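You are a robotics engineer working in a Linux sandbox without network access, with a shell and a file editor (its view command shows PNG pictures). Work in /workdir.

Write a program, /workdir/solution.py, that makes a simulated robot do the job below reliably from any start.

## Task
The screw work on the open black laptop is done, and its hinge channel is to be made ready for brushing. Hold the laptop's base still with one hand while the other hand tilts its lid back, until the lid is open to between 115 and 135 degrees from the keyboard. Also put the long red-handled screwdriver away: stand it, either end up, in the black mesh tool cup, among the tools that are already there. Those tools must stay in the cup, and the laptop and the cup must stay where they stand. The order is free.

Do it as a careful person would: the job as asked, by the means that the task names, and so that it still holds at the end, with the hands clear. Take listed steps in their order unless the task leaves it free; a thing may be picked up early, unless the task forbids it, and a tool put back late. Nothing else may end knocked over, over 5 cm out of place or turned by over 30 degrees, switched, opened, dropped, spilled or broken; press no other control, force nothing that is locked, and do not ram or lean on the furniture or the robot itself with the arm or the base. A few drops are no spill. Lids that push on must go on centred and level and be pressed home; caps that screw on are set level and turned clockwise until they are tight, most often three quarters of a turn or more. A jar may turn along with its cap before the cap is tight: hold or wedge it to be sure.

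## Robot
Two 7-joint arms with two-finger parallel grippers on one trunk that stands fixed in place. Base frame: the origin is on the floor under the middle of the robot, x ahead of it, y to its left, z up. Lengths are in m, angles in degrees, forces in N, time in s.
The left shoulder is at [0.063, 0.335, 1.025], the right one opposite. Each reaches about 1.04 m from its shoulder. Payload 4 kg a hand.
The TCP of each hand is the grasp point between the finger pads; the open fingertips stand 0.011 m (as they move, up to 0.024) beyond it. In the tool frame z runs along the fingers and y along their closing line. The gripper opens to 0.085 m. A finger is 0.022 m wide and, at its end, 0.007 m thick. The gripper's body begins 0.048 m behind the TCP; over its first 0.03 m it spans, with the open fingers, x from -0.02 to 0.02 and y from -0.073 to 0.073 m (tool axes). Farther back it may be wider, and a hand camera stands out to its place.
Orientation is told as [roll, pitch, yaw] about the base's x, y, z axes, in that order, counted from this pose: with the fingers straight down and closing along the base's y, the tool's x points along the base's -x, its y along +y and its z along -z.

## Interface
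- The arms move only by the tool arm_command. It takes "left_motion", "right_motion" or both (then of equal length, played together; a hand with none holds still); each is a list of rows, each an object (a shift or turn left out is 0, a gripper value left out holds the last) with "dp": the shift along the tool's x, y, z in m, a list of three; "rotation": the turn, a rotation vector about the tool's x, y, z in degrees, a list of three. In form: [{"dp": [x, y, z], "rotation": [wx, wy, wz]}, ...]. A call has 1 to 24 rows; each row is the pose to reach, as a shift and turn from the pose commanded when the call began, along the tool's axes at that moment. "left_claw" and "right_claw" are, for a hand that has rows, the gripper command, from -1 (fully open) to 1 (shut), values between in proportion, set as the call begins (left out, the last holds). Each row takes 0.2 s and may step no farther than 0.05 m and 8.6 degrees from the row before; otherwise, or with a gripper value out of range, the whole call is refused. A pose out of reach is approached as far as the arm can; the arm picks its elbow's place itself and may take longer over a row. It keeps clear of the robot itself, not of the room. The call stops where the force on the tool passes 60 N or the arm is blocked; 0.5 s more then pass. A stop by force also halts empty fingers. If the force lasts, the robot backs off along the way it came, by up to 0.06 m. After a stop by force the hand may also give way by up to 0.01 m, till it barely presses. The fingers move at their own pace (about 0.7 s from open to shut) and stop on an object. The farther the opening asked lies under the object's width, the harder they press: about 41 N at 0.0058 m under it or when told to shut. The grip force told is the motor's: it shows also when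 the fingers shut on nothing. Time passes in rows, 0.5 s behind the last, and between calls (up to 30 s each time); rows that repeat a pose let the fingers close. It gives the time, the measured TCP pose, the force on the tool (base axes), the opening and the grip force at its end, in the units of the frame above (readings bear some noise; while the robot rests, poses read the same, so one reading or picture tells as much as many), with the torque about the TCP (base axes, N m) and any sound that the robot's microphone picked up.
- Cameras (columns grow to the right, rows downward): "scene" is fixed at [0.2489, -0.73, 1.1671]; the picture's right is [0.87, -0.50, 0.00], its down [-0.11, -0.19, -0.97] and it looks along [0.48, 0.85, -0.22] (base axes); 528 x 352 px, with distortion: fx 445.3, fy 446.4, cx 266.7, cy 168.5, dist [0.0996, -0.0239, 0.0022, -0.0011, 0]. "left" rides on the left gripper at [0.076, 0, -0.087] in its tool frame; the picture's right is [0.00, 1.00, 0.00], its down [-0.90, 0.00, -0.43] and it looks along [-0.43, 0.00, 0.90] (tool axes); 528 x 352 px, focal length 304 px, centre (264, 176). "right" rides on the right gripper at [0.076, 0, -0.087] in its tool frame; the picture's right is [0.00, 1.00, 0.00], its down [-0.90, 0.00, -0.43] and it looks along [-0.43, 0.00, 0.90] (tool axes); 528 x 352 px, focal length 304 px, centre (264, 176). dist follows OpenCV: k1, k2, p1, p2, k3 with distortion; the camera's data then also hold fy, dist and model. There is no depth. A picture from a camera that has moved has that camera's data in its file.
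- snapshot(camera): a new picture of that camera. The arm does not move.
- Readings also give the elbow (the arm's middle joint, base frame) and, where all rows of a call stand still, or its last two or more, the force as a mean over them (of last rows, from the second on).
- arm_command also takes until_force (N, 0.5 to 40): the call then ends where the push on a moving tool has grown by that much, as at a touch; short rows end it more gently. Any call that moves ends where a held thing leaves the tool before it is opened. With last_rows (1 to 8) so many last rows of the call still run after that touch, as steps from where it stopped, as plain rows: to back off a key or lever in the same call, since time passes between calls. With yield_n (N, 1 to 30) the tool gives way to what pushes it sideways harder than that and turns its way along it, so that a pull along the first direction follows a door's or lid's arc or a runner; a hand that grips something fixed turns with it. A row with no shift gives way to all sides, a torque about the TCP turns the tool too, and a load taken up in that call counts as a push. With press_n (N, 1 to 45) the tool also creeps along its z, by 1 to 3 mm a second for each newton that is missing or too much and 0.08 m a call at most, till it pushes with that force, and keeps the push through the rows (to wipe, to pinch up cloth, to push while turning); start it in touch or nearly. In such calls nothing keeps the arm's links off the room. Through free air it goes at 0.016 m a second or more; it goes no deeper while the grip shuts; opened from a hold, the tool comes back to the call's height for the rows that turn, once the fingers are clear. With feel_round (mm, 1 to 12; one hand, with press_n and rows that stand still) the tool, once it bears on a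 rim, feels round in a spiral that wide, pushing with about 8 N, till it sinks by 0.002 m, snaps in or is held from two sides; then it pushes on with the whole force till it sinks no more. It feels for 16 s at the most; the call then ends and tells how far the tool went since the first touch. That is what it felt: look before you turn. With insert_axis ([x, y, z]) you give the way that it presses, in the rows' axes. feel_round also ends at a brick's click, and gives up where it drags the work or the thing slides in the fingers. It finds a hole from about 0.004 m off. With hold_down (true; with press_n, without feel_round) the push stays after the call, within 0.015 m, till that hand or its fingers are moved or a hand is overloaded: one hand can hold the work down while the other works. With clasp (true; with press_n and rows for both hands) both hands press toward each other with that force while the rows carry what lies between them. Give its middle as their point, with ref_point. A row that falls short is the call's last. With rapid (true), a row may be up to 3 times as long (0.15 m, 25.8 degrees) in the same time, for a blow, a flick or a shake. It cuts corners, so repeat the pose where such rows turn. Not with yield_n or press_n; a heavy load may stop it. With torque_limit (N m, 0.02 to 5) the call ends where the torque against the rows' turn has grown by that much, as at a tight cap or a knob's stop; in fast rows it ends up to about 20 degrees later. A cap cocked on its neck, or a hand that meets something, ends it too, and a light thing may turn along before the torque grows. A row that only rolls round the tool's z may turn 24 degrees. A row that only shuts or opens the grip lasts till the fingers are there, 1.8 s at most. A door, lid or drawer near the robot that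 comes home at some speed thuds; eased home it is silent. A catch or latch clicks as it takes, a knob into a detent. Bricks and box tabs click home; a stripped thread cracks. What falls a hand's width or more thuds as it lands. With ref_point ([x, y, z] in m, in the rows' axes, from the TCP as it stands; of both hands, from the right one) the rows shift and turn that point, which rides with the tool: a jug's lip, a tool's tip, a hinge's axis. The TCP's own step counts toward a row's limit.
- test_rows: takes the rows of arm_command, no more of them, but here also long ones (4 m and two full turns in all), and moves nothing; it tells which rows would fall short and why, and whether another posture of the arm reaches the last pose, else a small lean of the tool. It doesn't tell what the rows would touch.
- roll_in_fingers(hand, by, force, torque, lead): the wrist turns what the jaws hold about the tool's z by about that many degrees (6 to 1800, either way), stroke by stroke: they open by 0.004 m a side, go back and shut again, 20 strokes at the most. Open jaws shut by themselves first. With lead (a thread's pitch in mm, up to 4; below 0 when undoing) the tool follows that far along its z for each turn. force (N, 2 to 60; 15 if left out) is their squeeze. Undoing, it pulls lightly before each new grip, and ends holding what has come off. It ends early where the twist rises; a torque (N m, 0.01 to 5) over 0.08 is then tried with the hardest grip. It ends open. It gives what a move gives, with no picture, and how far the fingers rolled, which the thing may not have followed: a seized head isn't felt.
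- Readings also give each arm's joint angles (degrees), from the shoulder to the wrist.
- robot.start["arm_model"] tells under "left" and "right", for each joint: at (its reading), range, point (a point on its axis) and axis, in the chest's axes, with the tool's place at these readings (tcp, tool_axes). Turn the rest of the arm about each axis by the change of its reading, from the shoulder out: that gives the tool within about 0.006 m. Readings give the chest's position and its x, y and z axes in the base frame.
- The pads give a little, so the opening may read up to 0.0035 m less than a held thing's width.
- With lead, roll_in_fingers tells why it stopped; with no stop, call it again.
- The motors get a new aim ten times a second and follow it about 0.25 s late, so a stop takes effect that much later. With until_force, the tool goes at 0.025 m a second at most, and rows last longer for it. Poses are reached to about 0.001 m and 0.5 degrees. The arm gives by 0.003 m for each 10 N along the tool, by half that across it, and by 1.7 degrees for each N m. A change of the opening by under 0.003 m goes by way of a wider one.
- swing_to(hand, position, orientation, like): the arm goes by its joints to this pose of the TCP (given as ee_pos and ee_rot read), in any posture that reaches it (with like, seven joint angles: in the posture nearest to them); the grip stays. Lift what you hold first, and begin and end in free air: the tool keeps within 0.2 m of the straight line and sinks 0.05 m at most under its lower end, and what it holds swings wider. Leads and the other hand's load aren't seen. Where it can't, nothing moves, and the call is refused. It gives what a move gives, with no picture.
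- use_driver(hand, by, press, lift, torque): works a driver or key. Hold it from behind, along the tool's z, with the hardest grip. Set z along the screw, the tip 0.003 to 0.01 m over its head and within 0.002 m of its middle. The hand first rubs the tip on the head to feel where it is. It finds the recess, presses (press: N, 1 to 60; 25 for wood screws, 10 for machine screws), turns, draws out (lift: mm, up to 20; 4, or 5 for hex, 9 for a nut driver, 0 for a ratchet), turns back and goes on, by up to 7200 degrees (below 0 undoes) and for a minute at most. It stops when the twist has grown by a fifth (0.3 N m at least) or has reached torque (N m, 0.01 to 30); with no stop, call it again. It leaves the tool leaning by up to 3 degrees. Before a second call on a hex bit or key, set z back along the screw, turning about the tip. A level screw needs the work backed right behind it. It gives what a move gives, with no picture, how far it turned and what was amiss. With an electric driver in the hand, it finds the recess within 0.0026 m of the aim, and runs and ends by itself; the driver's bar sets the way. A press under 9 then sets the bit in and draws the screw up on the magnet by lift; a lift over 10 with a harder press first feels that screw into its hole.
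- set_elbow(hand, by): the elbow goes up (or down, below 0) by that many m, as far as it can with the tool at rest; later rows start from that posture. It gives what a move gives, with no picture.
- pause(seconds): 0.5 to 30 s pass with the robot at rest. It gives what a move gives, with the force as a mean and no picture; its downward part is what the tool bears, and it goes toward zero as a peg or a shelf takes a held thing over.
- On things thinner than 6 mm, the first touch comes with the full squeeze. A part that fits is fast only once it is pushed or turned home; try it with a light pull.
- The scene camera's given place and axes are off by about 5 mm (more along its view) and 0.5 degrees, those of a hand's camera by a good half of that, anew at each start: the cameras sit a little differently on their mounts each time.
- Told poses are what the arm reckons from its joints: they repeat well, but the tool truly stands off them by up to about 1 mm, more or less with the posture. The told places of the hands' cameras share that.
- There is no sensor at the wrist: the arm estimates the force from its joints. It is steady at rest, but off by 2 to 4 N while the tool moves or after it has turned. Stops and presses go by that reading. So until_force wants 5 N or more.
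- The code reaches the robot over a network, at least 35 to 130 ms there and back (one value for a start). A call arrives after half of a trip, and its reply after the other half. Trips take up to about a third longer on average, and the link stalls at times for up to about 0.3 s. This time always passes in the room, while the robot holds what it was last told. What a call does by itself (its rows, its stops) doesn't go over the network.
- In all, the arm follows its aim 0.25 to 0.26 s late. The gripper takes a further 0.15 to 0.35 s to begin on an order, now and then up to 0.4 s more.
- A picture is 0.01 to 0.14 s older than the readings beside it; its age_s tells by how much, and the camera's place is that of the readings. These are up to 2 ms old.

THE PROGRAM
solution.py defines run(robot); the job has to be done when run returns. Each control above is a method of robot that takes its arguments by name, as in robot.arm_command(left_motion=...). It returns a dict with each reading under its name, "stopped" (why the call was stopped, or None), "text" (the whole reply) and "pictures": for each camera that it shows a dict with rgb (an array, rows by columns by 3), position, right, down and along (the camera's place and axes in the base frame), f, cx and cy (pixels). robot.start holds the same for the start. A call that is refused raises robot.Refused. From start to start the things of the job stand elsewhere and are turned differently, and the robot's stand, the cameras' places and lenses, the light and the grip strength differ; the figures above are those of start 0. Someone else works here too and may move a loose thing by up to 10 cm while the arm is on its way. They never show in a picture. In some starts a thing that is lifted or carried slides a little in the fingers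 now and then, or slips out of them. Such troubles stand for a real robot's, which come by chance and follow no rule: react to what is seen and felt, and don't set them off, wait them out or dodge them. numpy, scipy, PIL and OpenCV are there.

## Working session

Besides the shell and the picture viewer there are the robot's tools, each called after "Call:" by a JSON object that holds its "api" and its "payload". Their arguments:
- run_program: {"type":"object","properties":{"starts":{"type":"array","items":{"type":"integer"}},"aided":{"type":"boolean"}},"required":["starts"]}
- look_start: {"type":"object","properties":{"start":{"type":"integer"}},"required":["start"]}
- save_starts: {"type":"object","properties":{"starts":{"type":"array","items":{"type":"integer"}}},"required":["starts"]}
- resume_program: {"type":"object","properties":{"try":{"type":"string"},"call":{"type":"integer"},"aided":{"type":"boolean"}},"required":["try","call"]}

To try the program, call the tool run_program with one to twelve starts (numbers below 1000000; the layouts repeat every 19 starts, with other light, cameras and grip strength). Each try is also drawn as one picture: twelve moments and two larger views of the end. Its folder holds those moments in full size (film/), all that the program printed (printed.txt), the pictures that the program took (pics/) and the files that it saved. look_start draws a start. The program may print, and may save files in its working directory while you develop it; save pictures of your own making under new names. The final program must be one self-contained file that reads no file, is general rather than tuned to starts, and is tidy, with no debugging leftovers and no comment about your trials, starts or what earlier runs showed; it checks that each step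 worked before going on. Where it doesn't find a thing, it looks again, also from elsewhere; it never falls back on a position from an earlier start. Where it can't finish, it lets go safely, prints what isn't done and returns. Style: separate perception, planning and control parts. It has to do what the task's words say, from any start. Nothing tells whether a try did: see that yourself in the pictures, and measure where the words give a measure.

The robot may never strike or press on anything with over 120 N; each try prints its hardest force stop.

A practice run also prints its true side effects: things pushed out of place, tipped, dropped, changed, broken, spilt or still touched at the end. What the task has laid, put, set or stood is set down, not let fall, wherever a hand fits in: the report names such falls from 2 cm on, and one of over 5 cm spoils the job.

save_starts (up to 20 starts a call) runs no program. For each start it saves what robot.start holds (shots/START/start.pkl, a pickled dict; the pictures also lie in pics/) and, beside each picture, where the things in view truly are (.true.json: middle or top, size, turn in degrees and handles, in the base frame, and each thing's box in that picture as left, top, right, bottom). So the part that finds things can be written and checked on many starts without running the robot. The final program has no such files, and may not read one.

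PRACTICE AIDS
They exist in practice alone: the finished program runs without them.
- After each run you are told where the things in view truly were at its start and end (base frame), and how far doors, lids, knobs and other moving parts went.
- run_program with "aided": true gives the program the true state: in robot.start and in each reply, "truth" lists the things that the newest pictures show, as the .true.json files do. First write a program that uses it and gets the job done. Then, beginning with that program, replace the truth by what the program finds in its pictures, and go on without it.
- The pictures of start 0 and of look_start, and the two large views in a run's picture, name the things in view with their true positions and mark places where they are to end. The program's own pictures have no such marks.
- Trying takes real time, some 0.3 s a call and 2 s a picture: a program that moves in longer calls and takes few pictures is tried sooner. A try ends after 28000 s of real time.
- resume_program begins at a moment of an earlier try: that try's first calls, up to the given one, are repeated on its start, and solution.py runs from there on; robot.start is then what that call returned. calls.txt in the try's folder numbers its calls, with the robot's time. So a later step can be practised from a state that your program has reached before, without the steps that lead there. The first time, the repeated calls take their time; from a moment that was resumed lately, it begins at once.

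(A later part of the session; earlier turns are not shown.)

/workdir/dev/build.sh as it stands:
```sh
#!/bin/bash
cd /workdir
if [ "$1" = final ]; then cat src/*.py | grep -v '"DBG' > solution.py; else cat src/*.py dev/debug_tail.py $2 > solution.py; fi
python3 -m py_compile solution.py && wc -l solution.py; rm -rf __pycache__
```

```bash
cd /workdir; cat src/e_job.py
```

```text
# ======================================================================================
# The job
# ======================================================================================

# Camera places and aims for a general look at the bench; the first of each is the hand's resting place.
LOOKOUTS = {
    "right": [((0.54, -0.20, 1.27), (0.66, -0.17, 0.77)), ((0.62, -0.36, 1.25), (0.70, -0.36, 0.77)),
              ((0.68, -0.12, 1.25), (0.84, -0.10, 0.77)), ((0.48, -0.04, 1.25), (0.60, 0.02, 0.77))],
    "left": [((0.54, 0.26, 1.27), (0.68, 0.14, 0.77)), ((0.60, 0.10, 1.27), (0.72, 0.04, 0.77)),
             ((0.46, 0.30, 1.27), (0.62, 0.28, 0.77))],
}
HOLD_FORCE = 15.0
LID_ACCEPTED = (119.0, 132.0)
CUP_TOLERANCE = 0.009       # two measures of a cup that has not moved agree within this
FLOOR_TOLERANCE = 0.008     # a tip that stops this near to the cup's floor is down
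ATTEMPTS = 5


class Job:
    def __init__(self, robot):
        link = Link(robot)
        self.left, self.right = Hand(link, "left"), Hand(link, "right")
        self.scene = Scene()
        self.held = None        # the screwdriver in the right tool's frame
        self.lay = None         # the screwdriver where it last lay on the bench

    # ---- looking round ----

    def rest(self, hand):
        if self.scene.bench is not None:
            hand.rise_to(self.scene.bench + TRAVEL_HEIGHT)
        hand.go_to_look(*LOOKOUTS[hand.side][0])

    def search(self, name, find, hands):
        """Looks from one lookout after another till find(views) gives an answer."""
        views = []
        for hand in hands:
            self.rest(hand)
            views.append(hand.look())
        found = find(views)
        for hand in hands:
            for lookout in LOOKOUTS[hand.side][1:]:
                if found is None:
                    views.append(hand.look_from(*lookout))
                    found = find(views[-2:])
                    self.rest(hand)
        if found is None:
            raise Setback(f"the {name} was not found")
        return found

    def find_bench(self):
        if self.scene.bench is None:
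            self.scene.bench = self.search("bench", find_bench_height, [self.right, self.left])

    # ---- the lid ----

    def watch_laptop(self, laptop):
        """Measures the laptop from over its left side, where the left hand is clear of the right arm."""
        view = self.left.look_from(laptop.place(np.array([-0.06, 0.12, 0.50])),
                                   laptop.place(np.array([0.075, 0.02, 0.05])), laptop.heading)
        return fit_laptop([view], laptop, 0.01) or find_laptop([view], self.scene.bench, 0.01)

    def locate_laptop(self):
        laptop = self.scene.laptop and self.watch_laptop(self.scene.laptop)
        if laptop is None:
            rough = self.search("open laptop", lambda views: find_laptop(views, self.scene.bench, 0.02),
                                [self.left, self.right])
            laptop = self.watch_laptop(rough)
        if laptop is None:
            raise Setback("the laptop could not be measured")
        self.scene.laptop, self.scene.bench = laptop, laptop.foot[2]
        print("DBG laptop", np.round(laptop.foot, 4))
        return laptop

    def hold_base(self, laptop):
        """Presses the right hand on the palm rest, and corrects the laptop's place by that touch."""
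        hand = self.right
        touch = plan_hold(laptop, hand.space)
        if touch is None:
            raise Setback("the palm rest is out of reach")
        hand.travel(hand.space.eased(touch.shifted(TRAVEL_HEIGHT * UP)), touch.shifted(0.12 * UP),
                    touch.shifted(0.03 * UP), opening=0.0)
        view = self.left.look()
        again = fit_laptop([view], laptop, 0.002)
        if again is None or np.linalg.norm(again.foot - laptop.foot) > 0.008 or abs(again.heading - laptop.heading) > 3:
            raise Setback("the laptop is no longer where it was seen")
        if not hand.move(touch.shifted(-0.015 * UP), step=0.0015, until_force=7.0):
            raise Setback("the palm rest was not felt")
        hand.stay(5, press_n=HOLD_FORCE, hold_down=True, insert_axis=(-hand.pose.axes[2]).tolist())
        higher = hand.pose.position[2] - touch.position[2]
        if abs(higher) > 0.012:
            raise Setback("the right hand does not rest on the palm rest")
        self.check_hold()
        self.scene.bench += higher
        print("DBG felt", round(self.scene.bench, 4))
        felt = Laptop(laptop.foot + higher * UP, laptop.heading, laptop.angle)
        self.scene.laptop = fit_laptop([view], felt, 0.0003) or felt

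    def check_hold(self):
        if self.right.reading("ft_force")[2] < HOLD_FORCE / 2:
            raise Setback("the right hand does not press on the base")

    def push_lid(self, laptop, goal):
        """Pushes the lid from its angle to goal with the left hand, checking the hold on the way."""
        hand = self.left
        angles = np.arange(goal, laptop.angle - 9.0, -1.0)[::-1]
        before = plan_push(laptop, angles[0])
        hand.travel(before.shifted(0.06 * UP), opening=0.0)
        try:
            hand.travel(before, step=0.005, until_force=12.0)
            for part in np.array_split(angles[1:], 4):
                self.check_hold()
                hand.travel(*[plan_push(laptop, angle) for angle in part], until_force=20.0)
        finally:
            back = hand.pose.shifted(-0.04 * hand.pose.axes[:, 2])
            hand.move(back, step=0.01)
            hand.move(back.shifted(0.06 * UP))

    def tilt_lid(self):
        """One attempt at the lid; says whether it now stands as asked."""
        self.find_bench()
        laptop = self.locate_laptop()
        if laptop.angle < LID_ACCEPTED[0]:
            self.hold_base(laptop)
            self.push_lid(Laptop(self.scene.laptop.foot, self.scene.laptop.heading, laptop.angle), LID_GOAL)
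            self.rest(self.left)
            self.right.travel(self.right.pose.shifted(0.04 * UP), step=0.01)
            self.rest(self.right)
            before, laptop = self.scene.laptop, self.locate_laptop()
            print(f"The base moved by {1000 * np.linalg.norm((laptop.foot - before.foot)[:2]):.0f} mm.")
        print(f"The lid stands at {laptop.angle:.0f} degrees.")
        return LID_ACCEPTED[0] <= laptop.angle <= LID_ACCEPTED[1]

    # ---- finding the cup and the screwdriver ----

    def measure_cup(self, rough):
        """Looks straight down into the cup, which shows above anything that the right hand holds."""
        hand = self.right
        for _ in range(3):
            eye, aim = rough.foot + LOOK_HEIGHT * UP, rough.foot - 0.09 * level(0.0)
            if self.held is None:
                hand.go_to_look(eye, aim)
            else:
                self.carry(hand.space.look_pose(eye, aim, 0.0))
            view = hand.look()
            cup = fit_cup([view], rough)[0] or find_cup([view], self.scene.bench)
            if cup is None:
                break
            if np.linalg.norm(cup.foot - rough.foot) < 0.015:
                known = self.scene.cup
                unmoved = known is not None and np.linalg.norm(cup.foot - known.foot) < CUP_TOLERANCE
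                crowd = known.crowd if unmoved else find_crowd(view, cup)
                self.scene.cup = Cup(cup.foot, hand.space.bearing(cup.foot) + 180.0 if crowd is None else crowd)
                print("DBG cup", np.round(cup.foot, 4), round(crowd, 1))
                return
            rough = cup
        raise Setback("the cup could not be measured")

    def watch_cup(self, nearer=0.0):
        """The left hand's view of the cup and of the space over it, across the right hand's fingers."""
        foot = self.scene.cup.foot
        heading = np.clip(self.right.pose.angles()[0] - 120.0, -70.0, -35.0)
        aim = foot + 0.17 * UP + 0.03 * level(heading + 90.0)
        return self.left.look_from(foot - (0.30 - nearer) * level(heading) + 0.40 * UP, aim, heading - 90.0)

    def look_round_cup(self):
        """The screwdriver, if it can be made out in or near the cup, and the views."""
        foot, views = self.scene.cup.foot, []
        for swing in (85.0, 45.0, 65.0):
            heading = self.right.space.bearing(foot) + swing
            back = 0.28 if len(views) == 2 else 0.20
            views.append(self.right.look_from(foot - back * level(heading) + LOOK_HEIGHT * UP, foot + 0.1 * UP, heading))
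            driver = find_driver(views)
            if driver is not None:
                break
        return driver, views

    def locate_driver(self):
        """The screwdriver, a view of it, and whether it lies flat on the bench."""
        bench = self.scene.bench
        if self.lay is not None:
            driver, views = self.look_round_cup()
            if driver is not None and driver.middle[2] > bench + 0.06:
                return driver, views[-1], False
        ends = self.search("red screwdriver", lambda views: spot_handle(views, bench), [self.right, self.left])
        middle, across = ends.mean(axis=0), unit(np.cross(ends[1] - ends[0], UP))
        views = []
        for offset in (-0.06, 0.06, 0.0):
            views.append(self.right.look_from(middle + LOOK_HEIGHT * UP + offset * across, middle))
            driver = find_driver(views)
            if driver is not None:
                flat = abs(driver.axis[2]) < sin(4) and driver.middle[2] < bench + Driver.RADIUS + 0.007
                print("DBG driver", np.round(driver.butt, 4), np.round(driver.axis, 3), flat)
                return fit_driver(views, driver.lying_on(bench), UP, 0.0003)[0] if flat else driver, views[-1], flat
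        raise Setback("the screwdriver could not be measured")

    # ---- taking the screwdriver ----

    def hover_over(self, driver, grasp, flat):
        """Brings the open fingers to just before the handle and measures it again from there."""
        hand = self.right
        pose = grasp.pose(driver)
        hover = pose.shifted(-HOVER * pose.axes[:, 2])
        near = hover.shifted(0.10 * UP)
        above = near.shifted(max(self.scene.bench + TRAVEL_HEIGHT - near.position[2], 0.0) * UP)
        hand.travel(hand.space.eased(above), hand.space.eased(near), opening=grasp.opening)
        hand.travel(hover, step=0.01, until_force=15.0)
        again, support = fit_driver([hand.look()], driver, UP if flat else pose.axes[:, 2], 0.0003 if flat else 0.002)
        print("DBG hover", grasp, np.round(again.middle - driver.middle, 4), round(support, 2))
        if support < 0.4 or np.linalg.norm(again.middle - driver.middle) > 0.008:
            raise Setback("the screwdriver is no longer where it was seen")
        return again

    def close_on(self, driver, grasp, flat):
        """Takes the handle. On the bench the fingertips feel their way down, for the deepest grip."""
        hand, pose = self.right, grasp.pose(driver)
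        hand.travel(pose.shifted(-0.025 * pose.axes[:, 2]), step=0.01)
        if hand.move(pose.shifted(-0.009 * UP) if flat else pose, step=0.002, until_force=7.0):
            if (pose.position - hand.pose.position) @ pose.axes[:, 2] > 0.004:
                raise Setback("the fingers met something beside the screwdriver")
            growth = fingertip_length(2 * Driver.RADIUS) - fingertip_length(grasp.opening)
            hand.travel(hand.pose.shifted(-growth * pose.axes[:, 2]))
        hand.stay(4, opening=0.0)
        if not hand.holds_handle:
            raise Setback("the fingers did not close on the handle")
        held, centred = driver.relative_to(hand.pose), np.array([1.0, 0.0, 1.0])
        self.held = Driver(held.butt * centred, unit(held.axis * centred))

    def pick_driver(self):
        hand = self.right
        driver, view, flat = self.locate_driver()
        grasp = plan_grasp(driver, self.scene, hand.space, view)
        if grasp is None:
            raise Setback("the screwdriver lies where the hand cannot take it")
        driver = self.hover_over(driver, grasp, flat)
        self.close_on(driver, grasp, flat)
        if flat or self.lay is None:
            self.lay = driver
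        hand.travel(plan_lift(hand.pose, driver, self.scene.cup), step=0.01)
        self.check_grip()

    def check_grip(self):
        if not self.right.holds_handle:
            raise Setback("the screwdriver slipped out of the fingers")

    def carry(self, goal):
        hand = self.right
        hand.travel(*plan_carry(hand.pose, hand.last_joint, goal, self.held, self.scene, hand.space), step=0.025)
        self.check_grip()

    # ---- standing it in the cup ----

    def remeasure(self):
        """Updates the screwdriver's place in the hand; gives how far its tip has shifted, and the cup as seen."""
        for nearer in (0.0, 0.05, -0.04):
            view = self.watch_cup(nearer)
            self.check_grip()
            pose, known = self.right.pose, self.scene.cup
            cup = fit_cup([view], known)[0] or find_cup([view], self.scene.bench)
            if cup is None:
                continue
            if np.linalg.norm(cup.foot - known.foot) < CUP_TOLERANCE:
                view.align(cup.foot + Cup.HEIGHT / 2 * UP, known.foot + Cup.HEIGHT / 2 * UP)
            seen = find_held_driver(view, pose, self.held.carried_by(pose))
            if seen is not None:
                before, self.held = self.held, seen.relative_to(pose)
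                print("DBG held", np.round(self.held.butt, 4), np.round(self.held.tip, 4), np.round(self.held.tip - before.tip, 4), np.round(cup.foot - known.foot, 4), self.right.reading("width"))
                return np.linalg.norm(self.held.tip - before.tip), cup
        raise Setback("the screwdriver and the cup could not be seen together")

    def insertion(self, slot, prefer=None):
        plan = plan_insertion(self.held, slot, self.scene, self.right.space, prefer)
        if plan is None:
            raise Setback("the hand cannot stand the screwdriver in the cup from this grip")
        return plan

    def line_up(self, slot):
        """Brings the tip to just over the rim, in line with the slot, and sees that it is there."""
        hand, plan, height = self.right, self.insertion(slot), ENTRY
        self.carry(plan.raised(ENTRY))
        for _ in range(7):
            shift, cup = self.remeasure()
            if np.linalg.norm(cup.foot - self.scene.cup.foot) > CUP_TOLERANCE:
                self.rest(self.left)
                self.measure_cup(cup)
                plan, height = self.insertion(slot), ENTRY
                self.carry(plan.raised(ENTRY))
                continue
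            plan = self.insertion(slot, hand.pose.angles()[0])
            if height < ENTRY and shift < 0.006:
                hand.travel(plan.raised(height - 0.005), step=0.005, turn_step=2.0)
                return plan
            if height < ENTRY:
                hand.travel(hand.pose.shifted(0.04 * UP), step=0.01)
            height = Cup.HEIGHT + 0.02
            hand.travel(plan.raised(ENTRY), step=0.01, turn_step=3.0)
            hand.travel(plan.raised(height), step=0.005, until_force=8.0)
        raise Setback("the screwdriver could not be lined up with the cup")

    def lower_into_cup(self, plan):
        """Feels down to the cup's floor; says whether the tip got there."""
        hand = self.right
        for _ in range(2):
            hand.move(plan.raised(-0.006), step=0.002, until_force=6.0)
            self.check_grip()
            print("DBG gap", round(self.tip_gap(), 4))
            if self.tip_gap() < FLOOR_TOLERANCE:
                return True
        self.remeasure()
        return self.tip_gap() < FLOOR_TOLERANCE

    def tip_gap(self):
        return self.right.pose.place(self.held.tip)[2] - self.scene.cup.foot[2] - Cup.FLOOR

    def stand_driver(self):
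        hand = self.right
        for slot in SLOTS:
            plan = self.line_up(slot)
            if self.lower_into_cup(plan):
                self.release(0.07)
                return
            hand.travel(plan.raised(ENTRY), step=0.008)
        raise Setback("the tip did not get down to the cup's floor")

    def release(self, back):
        hand = self.right
        hand.stay(4, opening=0.030)
        hand.stay(3, opening=0.042)
        self.held = None
        hand.travel(hand.pose.shifted(-back * hand.pose.axes[:, 2]), step=0.01)
        hand.rise_to(self.scene.bench + TRAVEL_HEIGHT)

    def stow_driver(self):
        """One attempt at the screwdriver; says whether it now stands in the cup."""
        self.find_bench()
        self.measure_cup(self.search("tool cup", lambda views: find_cup(views, self.scene.bench), [self.right, self.left]))
        self.pick_driver()
        self.stand_driver()
        self.rest(self.left)
        driver, views = self.look_round_cup()
        cup = fit_cup(views, self.scene.cup)[0] or self.scene.cup
        if driver is None:
            raise Setback("the screwdriver was not seen in the cup")
        print("DBG final tip", np.round(driver.tip - cup.foot, 4), "mid", np.round(driver.at(0.106) - cup.foot, 4), np.round(cup.foot - self.scene.cup.foot, 4))
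        print(f"The screwdriver leans by {np.degrees(np.arccos(abs(driver.axis[2]))):.0f} degrees.")
        return stands_in_cup(driver, cup)

    # ---- setbacks ----

    def put_back(self):
        """Lays the held screwdriver down where it lay."""
        hand, place = self.right, plan_laying(self.held, self.lay)
        if self.scene.cup.contains(hand.pose.place(self.held.tip)):
            hand.travel(plan_lift(hand.pose, self.held.carried_by(hand.pose), self.scene.cup), step=0.008)
        self.carry(hand.space.eased(place.shifted(0.18 * UP)))
        hand.move(hand.space.eased(place.shifted(0.09 * UP)), hand.space.eased(place.shifted(-0.006 * UP)),
                  step=0.004, until_force=7.0)
        self.release(HOVER)

    def clear_hands(self):
        """Lets go safely and takes both hands to their resting places."""
        self.rest(self.left)
        if self.held is not None and self.right.holds_handle:
            self.put_back()
        elif self.right.holds_handle:
            self.right.stay(4, opening=0.04)
        self.held = None
        self.rest(self.right)

    def persist(self, attempt):
        for _ in range(ATTEMPTS):
            done = False
            try:
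                done = attempt()
            except Setback as setback:
                print(f"Setback: {setback}.")
            try:
                self.clear_hands()
            except Setback as setback:
                print(f"Setback while clearing the hands: {setback}.")
            if done:
                return True
        return False


def run(robot):
    job = Job(robot)
    steps = {"tilting the lid back": job.tilt_lid, "standing the screwdriver in the cup": job.stow_driver}
    undone = [name for name, attempt in steps.items() if not job.persist(attempt)]
    print("Not done: " + " and ".join(undone) + "." if undone else "Done.")
```

```bash
cd /workdir; cat dev/debug_tail.py; cat dev/exp_tail.py; cat dev/show.py; cat dev/ed.py; dev/build.sh; ls runs
```

```text
_call = Link.call
def _logged(self, control, **a):
    s = _call(self, control, **a)
    r = self.readings
    h = 'left' if 'left_motion' in a else 'right'
    LOG.write(f"{r['time']} {h[0]} n{len(a.get(h+'_motion',[]))} {[k for k in a if 'motion' not in k]} {r[h+'_ee_pos']} {r[h+'_ee_rot']} F{r[h+'_ft_force']} w{r[h+'_width']} g{r[h+'_finger_force']} q{np.round(r[h+'_joint angles']).astype(int).tolist()} {s or ''} {[l for l in r['text'].splitlines() if not l.startswith(('left','right','chest','time','stopped'))] or ''}\n"); LOG.flush()
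    return s
Link.call = _logged
_look = Hand.look
def _looked(self):
    v = _look(self)
    LOG.write(f"look {self.side} {self.mount_error}\n"); LOG.flush()
    return v
Hand.look = _looked
_run = run
def run(robot):
    global LOG
    LOG = open('log.txt', 'w')
    _run(robot)
def run(robot):
    global LOG, SLOTS
    LOG = open('log.txt', 'w')
    k = int(abs(robot.start['right_ee_pos'][0]*1e4)) % 3
    SLOTS = [[(0.032, -5.0, 12.0, 135.0), (0.033, -30.0, 14.0, 140.0), (0.033, 25.0, 10.0, 150.0)][k]]
    print(SLOTS)
    job = Job(robot); job.scene.bench = 0.77
    try: print(job.stow_driver())
    except Setback as e: print(e)
from lib import *
run=sys.argv[1]; n=int(sys.argv[2]) if len(sys.argv)>2 else 6
fs=sorted(glob.glob(f'/workdir/runs/{run}/pics/*.png'))
fs=fs[-n:] if len(sys.argv)<4 else [f for f in fs if int(os.path.basename(f)[:3])>=int(sys.argv[3])][:n]
ims=[]
for f in fs:
    im=cv2.imread(f); cv2.putText(im,os.path.basename(f),(4,14),0,.5,(0,255,0),1); ims.append(im)
while len(ims)%3: ims.append(0*ims[0])
cv2.imwrite('/workdir/dev/a.png',np.vstack([np.hstack(ims[i:i+3]) for i in range(0,len(ims),3)]))
def sub(p,old,new):
    p='/workdir/src/'+p; s=open(p).read(); assert s.count(old)==1,(p,old,s.count(old)); open(p,'w').write(s.replace(old,new))
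def between(p,a,b,new):
    p='/workdir/src/'+p; s=open(p).read(); i=s.index(a); j=s.index(b,i); open(p,'w').write(s[:i]+new+s[j:])
1360 solution.py
002_start0
003_start0
005_start1
006_start2
006_start3
006_start4
006_start5
006_start6
006_start7
007_start2
008_start2
009_start11
009_start12
009_start19
009_start3
009_start5
009_start9
```

Call:
{"api": "run_program", "payload": {"starts": [8,10]}}

```text
start 8: the program ran to its end; ended at 221 s after 149 calls; force stops 0; side effects: none; picture: runs/010_start8/film.png
truly, at the start (base frame, m): open laptop middle [0.63, 0.176, 0.779], turned -91.0 degrees; laptop lid middle [0.733, 0.173, 0.898], turned to 85.0 degrees (shut 0.0, open 135.0); red screwdriver middle [0.593, -0.08, 0.78], turned -90.0 degrees; mesh tool cup middle [0.64, -0.22, 0.82], turned -90.0 degrees; black screwdriver middle [0.631, -0.198, 0.854], turned -87.0 degrees; orange screwdriver middle [0.636, -0.211, 0.838], turned -89.0 degrees; long nose pliers middle [0.61, -0.221, 0.85], turned -88.0 degrees; teal precision screwdriver middle [0.634, -0.236, 0.84], turned -98.0 degrees; teal precision screwdriver middle [0.633, -0.221, 0.833], turned -88.0 degrees; grey precision screwdriver middle [0.65, -0.213, 0.83], turned -143.0 degrees; right arrow key middle [0.597, 0.055, 0.787], slid to -0.0 (shut 0.0, open 0.001); wad of old tape middle [0.569, -0.261, 0.775]; page down key middle [0.609, 0.055, 0.787], slid to -0.0 (shut 0.0, open 0.001); down arrow key middle [0.598, 0.076, 0.787], slid to -0.0 (shut 0.0, open 0.001); up arrow key middle [0.61, 0.075, 0.787], slid to -0.0 (shut 0.0, open 0.001); right shift key middle [0.625, 0.069, 0.787], slid to -0.0 (shut 0.0, open 0.001)
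truly, at the end (base frame, m): open laptop middle [0.631, 0.177, 0.779], turned -91.0 degrees; laptop lid middle [0.805, 0.171, 0.875], turned to 125.3 degrees (shut 0.0, open 135.0); red screwdriver middle [0.714, -0.148, 0.78], turned 28.0 degrees; mesh tool cup middle [0.64, -0.22, 0.82], turned -90.0 degrees; black screwdriver middle [0.63, -0.2, 0.854], turned -87.0 degrees; orange screwdriver middle [0.636, -0.211, 0.838], turned -89.0 degrees; long nose pliers middle [0.61, -0.221, 0.85], turned -88.0 degrees; teal precision screwdriver middle [0.634, -0.236, 0.84], turned -98.0 degrees; teal precision screwdriver middle [0.633, -0.221, 0.833], turned -88.0 degrees; grey precision screwdriver middle [0.65, -0.213, 0.83], turned -141.0 degrees; touchpad middle [0.568, 0.196, 0.787], slid to -0.0 (shut 0.0, open 0.001); right click key middle [0.541, 0.177, 0.787], slid to -0.0 (shut 0.0, open 0.001); left alt key middle [0.611, 0.247, 0.787], slid to -0.0 (shut 0.0, open 0.001); home key middle [0.612, 0.264, 0.787], slid to -0.0 (shut 0.0, open 0.001); space key middle [0.61, 0.198, 0.787], slid to -0.0 (shut 0.0, open 0.001); fn key middle [0.612, 0.279, 0.787], slid to -0.0 (shut 0.0, open 0.001)
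truly, parts that move: laptop lid turns from 0 (shut) to 135 (open) degrees: 85 at the start, 85 to 125.3 on the way, 125.3 at the end; right arrow key slides from 0 (shut) to 1 (open) mm: -0 at the start, -0 to -0 on the way, -0 at the end; page down key slides from 0 (shut) to 1 (open) mm: -0 at the start, -0 to -0 on the way, -0 at the end; down arrow key slides from 0 (shut) to 1 (open) mm: -0 at the start, -0 to -0 on the way, -0 at the end; up arrow key slides from 0 (shut) to 1 (open) mm: -0 at the start, -0 to -0 on the way, -0 at the end; right shift key slides from 0 (shut) to 1 (open) mm: -0 at the start, -0 to -0 on the way, -0 at the end; right click key slides from 0 (shut) to 1 (open) mm: -0 at the start, -0 to -0 on the way, -0 at the end; touchpad slides from 0 (shut) to 1 (open) mm: -0 at the start, -0 to -0 on the way, -0 at the end
DBG mount [-0.0015  0.0035  0.0084  0.0482] 0.62
DBG mount [-0.0007 -0.0018  0.0013 -0.0873] 0.65
DBG laptop [0.6314 0.1781 0.7681]
DBG felt 0.7697
DBG laptop [0.6318 0.1781 0.7681]
The base moved by 1 mm.
The lid stands at 125 degrees.
DBG cup [ 0.6414 -0.2194  0.7681] -176.8
DBG driver [ 0.7013 -0.0797  0.7779] [-1.    -0.001  0.022] True
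DBG hover Grasp(along=0.032, pitch=0, spin=0, opening=0.048) [-0.0026  0.0001  0.    ] 0.88
DBG held [0.0344 0.     0.0149] [-1.746e-01  1.000e-04  1.480e-02] [ 0.0026  0.0001 -0.001 ] [ 0.0015 -0.0023  0.    ] 0.022
DBG held [0.0352 0.     0.0145] [-1.738e-01  1.000e-04  1.420e-02] [ 0.0007 -0.     -0.0006] [ 0.0011 -0.0024  0.    ] 0.022
DBG gap 0.0046
DBG final tip [ 0.1159 -0.0208  0.024 ] mid [0.0713 0.0719 0.0175] [-0.0005  0.0002  0.    ]
The screwdriver leans by 86 degrees.
DBG cup [ 0.6414 -0.2199  0.7681] -176.8
Setback: the right hand fell short of its aim.
DBG cup [ 0.6411 -0.2195  0.7681] -176.8
Setback: the right hand fell short of its aim.
DBG cup [ 0.6414 -0.2197  0.7681] -176.8
Setback: the right hand fell short of its aim.
DBG cup [ 0.6413 -0.2197  0.7681] -176.8
Setback: the right hand fell short of its aim.
Not done: standing the screwdriver in the cup.

start 10: the program ran to its end; ended at 167 s after 96 calls; force stops 0; side effects: none; picture: runs/010_start10/film.png
truly, at the start (base frame, m): open laptop middle [0.68, 0.226, 0.779], turned -91.0 degrees; laptop lid middle [0.783, 0.223, 0.898], turned to 85.0 degrees (shut 0.0, open 135.0); red screwdriver middle [0.643, -0.03, 0.78], turned -90.0 degrees; mesh tool cup middle [0.69, -0.17, 0.82], turned -90.0 degrees; black screwdriver middle [0.681, -0.148, 0.854], turned -87.0 degrees; long nose pliers middle [0.66, -0.171, 0.85], turned -88.0 degrees; orange screwdriver middle [0.686, -0.161, 0.838], turned -89.0 degrees; teal precision screwdriver middle [0.684, -0.186, 0.84], turned -98.0 degrees
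truly, at the end (base frame, m): open laptop middle [0.681, 0.227, 0.779], turned -91.0 degrees; laptop lid middle [0.855, 0.221, 0.875], turned to 125.6 degrees (shut 0.0, open 135.0); red screwdriver middle [0.703, -0.139, 0.875], turned 54.0 degrees; mesh tool cup middle [0.69, -0.17, 0.82], turned -90.0 degrees; black screwdriver middle [0.681, -0.148, 0.854], turned -87.0 degrees; long nose pliers middle [0.66, -0.171, 0.85], turned -88.0 degrees; teal precision screwdriver middle [0.684, -0.186, 0.84], turned -98.0 degrees; orange screwdriver middle [0.688, -0.161, 0.837], turned -93.0 degrees; teal precision screwdriver middle [0.684, -0.172, 0.833], turned -88.0 degrees; grey precision screwdriver middle [0.701, -0.163, 0.83], turned -142.0 degrees; right click key middle [0.591, 0.227, 0.787], slid to -0.0 (shut 0.0, open 0.001); touchpad middle [0.618, 0.246, 0.787], slid to -0.0 (shut 0.0, open 0.001); wad of old tape middle [0.619, -0.211, 0.775]; space key middle [0.66, 0.248, 0.787], slid to -0.0 (shut 0.0, open 0.001); right alt key middle [0.659, 0.199, 0.787], slid to -0.0 (shut 0.0, open 0.001); menu key middle [0.659, 0.183, 0.787], slid to -0.0 (shut 0.0, open 0.001)
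truly, parts that move: laptop lid turns from 0 (shut) to 135 (open) degrees: 85 at the start, 85 to 125.6 on the way, 125.6 at the end; right click key slides from 0 (shut) to 1 (open) mm: -0 at the start, -0 to -0 on the way, -0 at the end; touchpad slides from 0 (shut) to 1 (open) mm: -0 at the start, -0 to -0 on the way, -0 at the end; space key slides from 0 (shut) to 1 (open) mm: -0 at the start, -0 to -0 on the way, -0 at the end; right alt key slides from 0 (shut) to 1 (open) mm: -0 at the start, -0 to -0 on the way, -0 at the end; menu key slides from 0 (shut) to 1 (open) mm: -0 at the start, -0 to -0 on the way, -0 at the end; home key slides from 0 (shut) to 1 (open) mm: -0 at the start, -0 to -0 on the way, -0 at the end; fn key slides from 0 (shut) to 1 (open) mm: -0 at the start, -0 to -0 on the way, -0 at the end
DBG mount [-0.0003  0.0027 -0.0022  0.1365] 0.6
DBG mount [-0.0007 -0.0025  0.0012 -0.0874] 0.67
DBG laptop [0.6829 0.2237 0.7697]
DBG felt 0.7694
DBG laptop [0.6824 0.224  0.7696]
The base moved by 1 mm.
The lid stands at 125 degrees.
DBG cup [ 0.6894 -0.1697  0.7696] -176.9
DBG driver [ 0.7485 -0.0292  0.7777] [-0.999  0.002  0.035] True
DBG hover Grasp(along=0.032, pitch=6, spin=0, opening=0.048) [ 0.0008 -0.0008 -0.    ] 0.92
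DBG held [0.0344 0.     0.0198] [-1.733e-01  1.000e-04 -3.100e-03] [ 0.002   0.0001 -0.0006] [-0.0027 -0.0017  0.    ] 0.022
DBG held [0.0345 0.     0.0196] [-1.732e-01  1.000e-04 -3.500e-03] [ 0.0001 -0.     -0.0004] [-0.0026 -0.0016  0.    ] 0.022
DBG gap 0.0025
DBG final tip [0.0311 0.0163 0.0032] mid [0.0137 0.0336 0.1032] [-0.0011 -0.0017  0.    ]
The screwdriver leans by 14 degrees.
Done.
```

```bash
cd /workdir; ls runs/010_start8 runs/010_start8/pics runs/010_start8/film | head -120; cut -c1-260 runs/010_start8/log.txt | sed -n 45,110p
```

```text
runs/010_start8:
calls.txt
film
film.png
log.txt
pics
printed.txt
solution.py

runs/010_start8/film:
00_0s.png
01_21s.png
02_35s.png
03_54s.png
04_72s.png
05_84s.png
06_102s.png
07_117s.png
08_145s.png
09_171s.png
10_192s.png
11_221s.png

runs/010_start8/pics:
000_left.json
000_left.png
000_right.json
000_right.png
000_scene.json
000_scene.png
005_right.json
005_right.png
010_left.json
010_left.png
014_left.json
014_left.png
017_right.json
017_right.png
020_left.json
020_left.png
024_left.json
024_left.png
048_left.json
048_left.png
054_right.json
054_right.png
057_left.json
057_left.png
061_right.json
061_right.png
064_right.json
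064_right.png
067_left.json
067_left.png
071_right.json
071_right.png
074_right.json
074_right.png
080_right.json
080_right.png
093_left.json
093_left.png
099_left.json
099_left.png
114_right.json
114_right.png
117_right.json
117_right.png
123_right.json
123_right.png
126_left.json
126_left.png
129_right.json
129_right.png
137_right.json
137_right.png
140_left.json
140_left.png
144_right.json
144_right.png
152_right.json
152_right.png
155_left.json
155_left.png
158_right.json
158_right.png
166_right.json
166_right.png
169_left.json
169_left.png
173_right.json
173_right.png
75.1 r n0 ['seconds'] [0.5354, -0.1923, 1.1543] [-4.2, 38.6, 177.1] F[0.4, -1.9, -2.2] w0.0848 g0.1 q[19, 0, -5, 99, 17, 45, -33]  
look left [-0.00071232 -0.00175465  0.00134155 -0.08727618]
77.0 r n4 ['right_claw'] [0.5858, -0.2193, 1.0563] [-0.3, 12.5, -179.7] F[-0.3, -1.4, -1.7] w0.0848 g0.0 q[12, 23, -2, 77, 4, 68, -14]  
78.1 r n0 ['seconds'] [0.5853, -0.2191, 1.0564] [-0.2, 12.6, -179.7] F[1.1, -0.9, -1.6] w0.0848 g0.0 q[12, 23, -2, 78, 4, 68, -15]  
look right [-0.00151227  0.00354361  0.00839794  0.04819135]
79.5 r n4 ['right_claw'] [0.5356, -0.1928, 1.1537] [-4.4, 39.0, 177.1] F[0.4, 0.5, -1.1] w0.0848 g0.0 q[19, 0, -4, 100, 17, 44, -33]  
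80.5 r n0 ['seconds'] [0.5359, -0.1929, 1.1539] [-4.4, 38.9, 177.1] F[0.2, 0.1, -0.7] w0.0848 g0.0 q[19, 0, -4, 100, 17, 44, -33]  
look right [-0.00151227  0.00354361  0.00839794  0.04819135]
81.4 l n1 ['left_claw'] [0.5397, 0.2338, 1.1571] [17.8, 39.4, -168.4] F[0.5, -1.2, -0.7] w0.0848 g0.0 q[12, -4, 4, 105, -7, 37, -10]  
82.4 r n0 ['seconds'] [0.5359, -0.193, 1.1539] [-4.4, 38.9, 177.1] F[-0.7, -0.6, -0.6] w0.0848 g0.1 q[19, 0, -4, 100, 17, 44, -33]  
look left [-0.00071232 -0.00175465  0.00134155 -0.08727618]
84.0 r n5 ['right_claw'] [0.6209, -0.1227, 1.0576] [-9.6, 25.0, 175.8] F[-0.1, -2.0, -0.1] w0.0848 g0.1 q[17, 22, -6, 83, 5, 48, -26]  
85.1 r n0 ['seconds'] [0.6198, -0.1226, 1.0575] [-9.7, 25.1, 175.7] F[0.8, -1.4, -2.0] w0.0848 g0.1 q[17, 22, -6, 84, 5, 48, -27]  
look right [-0.00151227  0.00354361  0.00839794  0.04819135]
86.5 r n3 ['right_claw'] [0.6182, -0.0362, 1.0572] [9.8, 25.3, -175.6] F[1.0, -0.7, -0.8] w0.0848 g0.1 q[39, 33, 1, 65, 23, 68, -42]  
87.5 r n0 ['seconds'] [0.6181, -0.0365, 1.0571] [9.8, 25.3, -175.6] F[0.4, -0.3, -1.5] w0.0848 g0.0 q[39, 33, 1, 65, 23, 68, -42]  
look right [-0.00151227  0.00354361  0.00839794  0.04819135]
90.3 r n7 ['right_claw'] [0.6696, -0.08, 0.9393] [0.0, 0.2, 179.9] F[-0.9, -2.4, 1.4] w0.048 g0.0 q[20, 55, -6, 38, 5, 86, -24]  
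94.8 r n11 ['until_force'] [0.6684, -0.0794, 0.8372] [0.2, -0.4, 179.9] F[1.7, 1.1, -1.8] w0.048 g0.1 q[20, 59, -5, 48, 5, 73, -25]  
95.8 r n0 ['seconds'] [0.6686, -0.0795, 0.8379] [0.1, -0.3, 179.9] F[0.5, 0.4, -2.7] w0.048 g0.0 q[20, 59, -5, 48, 5, 73, -25]  
look right [-0.00151227  0.00354361  0.00839794  0.04819135]
97.0 r n2 [] [0.6665, -0.0797, 0.8186] [0.0, 0.1, 180.0] F[1.3, 1.2, -2.8] w0.048 g0.2 q[20, 60, -5, 51, 5, 69, -25]  
100.8 r n17 ['until_force'] [0.6665, -0.0795, 0.7911] [0.0, 0.1, 179.9] F[-0.6, -1.1, 2.2] w0.048 g0.1 q[20, 61, -5, 53, 5, 66, -25] stopped in row 17 (right hand): the force on the tool changed by as much as was asked; the commanded pose now lies on the row's
101.6 r n1 [] [0.6666, -0.0794, 0.7934] [0.0, 0.2, 180.0] F[-2.0, -1.1, 0.2] w0.048 g0.1 q[20, 61, -5, 53, 5, 66, -25]  
103.5 r n4 ['right_claw'] [0.6667, -0.0795, 0.7941] [0.0, 0.2, 180.0] F[-0.7, -0.9, 0.5] w0.0224 g30.8 q[20, 61, -5, 53, 5, 66, -25]  
105.1 r n5 [] [0.6665, -0.0795, 0.8391] [0.1, -0.2, 180.0] F[0.8, 0.3, 0.3] w0.0224 g31.2 q[20, 59, -5, 50, 4, 72, -25]  
110.5 r n24 [] [0.6388, -0.1641, 1.1007] [9.5, 60.4, -102.9] F[-0.2, 2.1, -1.3] w0.0224 g31.1 q[-46, 45, -66, 88, -20, 40, 84]  
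112.6 r n8 [] [0.6275, -0.1969, 1.1274] [55.8, 82.1, -27.3] F[0.1, 2.7, -1.2] w0.0224 g30.3 q[-39, 72, -75, 58, -19, 81, 98]  
117.4 l n21 ['left_claw'] [0.4897, -0.064, 1.1019] [-54.3, 12.6, 38.4] F[0.7, 0.2, -0.4] w0.0848 g0.1 q[-14, 19, -56, 108, -36, 12, 135]  
118.5 r n0 ['seconds'] [0.6282, -0.1977, 1.1274] [55.4, 82.1, -27.7] F[-0.3, 1.6, -0.4] w0.022 g30.5 q[-39, 72, -75, 58, -19, 81, 98]  
look left [-0.00071232 -0.00175465  0.00134155 -0.08727618]
119.6 r n2 [] [0.6292, -0.1959, 1.1236] [50.2, 82.2, -27.6] F[0.1, 1.4, -0.2] w0.022 g30.8 q[-34, 74, -74, 49, -18, 90, 97]  
122.6 r n12 ['until_force'] [0.6372, -0.1997, 1.0668] [52.5, 81.8, -25.4] F[-1.9, 0.7, -0.6] w0.022 g30.9 q[-34, 78, -72, 49, -15, 89, 102]  
123.3 l n1 ['left_claw'] [0.4895, -0.0644, 1.1018] [-54.5, 12.2, 37.8] F[0.7, 0.4, 0.9] w0.0848 g0.0 q[-15, 19, -57, 108, -36, 12, 136]  
124.4 r n0 ['seconds'] [0.6372, -0.1996, 1.0665] [52.5, 81.7, -25.3] F[1.0, 0.7, -0.6] w0.022 g31.3 q[-34, 78, -72, 49, -15, 89, 102]  
look left [-0.00071232 -0.00175465  0.00134155 -0.08727618]
125.5 r n2 [] [0.6368, -0.1995, 1.0606] [50.2, 82.1, -27.6] F[-2.2, 0.7, -2.2] w0.022 g30.9 q[-34, 79, -72, 49, -15, 89, 102]  
130.9 r n24 ['until_force'] [0.6435, -0.2031, 1.0135] [50.1, 82.1, -27.7] F[1.4, 0.4, 1.9] w0.022 g30.8 q[-34, 83, -70, 48, -14, 90, 105]  
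136.2 r n24 ['until_force'] [0.6483, -0.2051, 0.9669] [52.8, 82.4, -25.1] F[0.2, -0.8, -0.6] w0.022 g31.1 q[-32, 87, -69, 45, -12, 91, 109]  
139.3 r n14 ['until_force'] [0.652, -0.2067, 0.9499] [53.6, 81.6, -24.3] F[0.8, 1.0, 0.2] w0.022 g30.5 q[-32, 88, -69, 43, -12, 91, 110] stopped in row 13 (right hand): the force on the tool changed by as much as was asked; the commanded pose now lies on the r
141.1 r n4 ['right_claw'] [0.6521, -0.2067, 0.9499] [51.4, 81.9, -26.5] F[0.7, 0.0, -0.9] w0.03 g0.0 q[-32, 88, -68, 43, -12, 91, 110]  
142.8 r n3 ['right_claw'] [0.6521, -0.2067, 0.9499] [51.4, 81.9, -26.5] F[0.2, 1.0, -1.4] w0.042 g0.0 q[-32, 88, -68, 43, -12, 91, 110]  
145.0 r n8 [] [0.6662, -0.2753, 0.9559] [51.2, 82.0, -26.6] F[-0.1, 1.4, -2.2] w0.042 g0.1 q[-30, 90, -68, 26, -12, 106, 108]  
146.3 r n4 [] [0.6657, -0.2749, 1.0374] [51.6, 81.8, -28.0] F[-0.9, -0.2, -0.5] w0.042 g0.1 q[-32, 83, -70, 31, -15, 103, 102]  
151.1 l n21 ['left_claw'] [0.5394, 0.2332, 1.1577] [17.7, 39.2, -168.3] F[1.8, -1.1, -0.4] w0.0848 g0.1 q[10, -4, 2, 105, -7, 37, -10]  
152.4 r n4 ['right_claw'] [0.6462, -0.3786, 1.0479] [7.9, 59.0, -77.4] F[-0.4, 0.8, -1.8] w0.0853 g0.0 q[-40, 69, -61, 33, -4, 104, 100]  
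153.5 r n0 ['seconds'] [0.6462, -0.3782, 1.048] [7.9, 59.0, -77.3] F[-1.1, 0.7, -0.6] w0.0853 g0.1 q[-40, 69, -61, 33, -4, 104, 100]  
look right [-0.00151227  0.00354361  0.00839794  0.04819135]
155.4 r n6 ['right_claw'] [0.5521, -0.3556, 1.0483] [0.0, 60.2, -123.9] F[-0.2, -0.7, -1.5] w0.0853 g0.1 q[-78, 47, -72, 103, -21, 43, 91]  
156.4 r n0 ['seconds'] [0.552, -0.3544, 1.0485] [-0.1, 60.3, -123.7] F[0.2, 1.2, -2.6] w0.0853 g0.0 q[-78, 47, -72, 103, -21, 43, 91]  
look right [-0.00151227  0.00354361  0.00839794  0.04819135]
157.7 l n1 ['left_claw'] [0.5389, 0.2329, 1.157] [17.4, 39.4, -169.1] F[0.2, -0.1, 0.2] w0.0848 g0.1 q[10, -4, 2, 105, -8, 37, -9]  
160.2 r n9 ['right_claw'] [0.5361, -0.1929, 1.1532] [-4.1, 38.9, 177.3] F[-0.5, -1.1, -2.4] w0.0853 g0.2 q[-92, -37, -66, 98, -55, 64, 29]  
160.9 r n1 ['right_claw'] [0.5353, -0.1929, 1.1544] [-4.8, 38.7, 177.1] F[-0.1, 0.9, -2.5] w0.0853 g0.1 q[-92, -37, -66, 98, -54, 64, 29]  
161.9 r n0 ['seconds'] [0.5353, -0.193, 1.1545] [-4.8, 38.7, 177.1] F[-0.1, -0.1, -2.0] w0.0853 g0.0 q[-92, -37, -66, 98, -54, 64, 29]  
look right [-0.00151227  0.00354361  0.00839794  0.04819135]
162.8 l n1 ['left_claw'] [0.539, 0.2333, 1.1576] [17.6, 39.3, -168.5] F[1.2, -1.4, -0.5] w0.0848 g0.0 q[10, -4, 2, 105, -7, 37, -10]  
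163.8 r n0 ['seconds'] [0.5353, -0.193, 1.1544] [-4.8, 38.7, 177.1] F[0.7, 0.2, -2.9] w0.0853 g0.1 q[-92, -37, -66, 98, -54, 64, 29]  
look left [-0.00071232 -0.00175465  0.00134155 -0.08727618]
166.3 r n4 ['right_claw'] [0.5855, -0.2192, 1.0574] [0.3, 12.4, -179.8] F[-0.6, 0.5, -3.0] w0.0853 g0.1 q[-128, -44, -93, 76, -50, 87, 26]  
167.3 r n0 ['seconds'] [0.5855, -0.2192, 1.0574] [0.3, 12.5, -179.8] F[-0.3, 0.3, -2.4] w0.0853 g0.0 q[-128, -44, -93, 76, -50, 86, 26]  
look right [-0.00151227  0.00354361  0.00839794  0.04819135]
170.7 r n16 ['right_claw'] [0.6316, -0.3411, 1.0494] [4.3, 48.3, -103.2] F[0.8, -0.9, -1.8] w0.0853 g0.0 q[-176, -53, -108, 72, -89, 117, 126]  
172.2 r n4 ['right_claw'] [0.6317, -0.3407, 1.0493] [4.2, 48.3, -103.3] F[1.0, -0.8, -2.8] w0.0853 g0.1 q[-176, -53, -108, 72, -89, 117, 126]  
173.0 l n1 ['left_claw'] [0.5391, 0.2333, 1.1574] [17.5, 39.3, -168.5] F[1.1, -0.6, 0.8] w0.0848 g0.1 q[10, -4, 2, 105, -7, 37, -10]  
175.7 r n11 ['right_claw'] [0.5347, -0.1932, 1.1533] [-4.5, 39.4, 177.1] F[1.3, 0.0, -2.4] w0.0853 g0.0 q[-101, -50, -55, 99, -69, 81, 39]  
```

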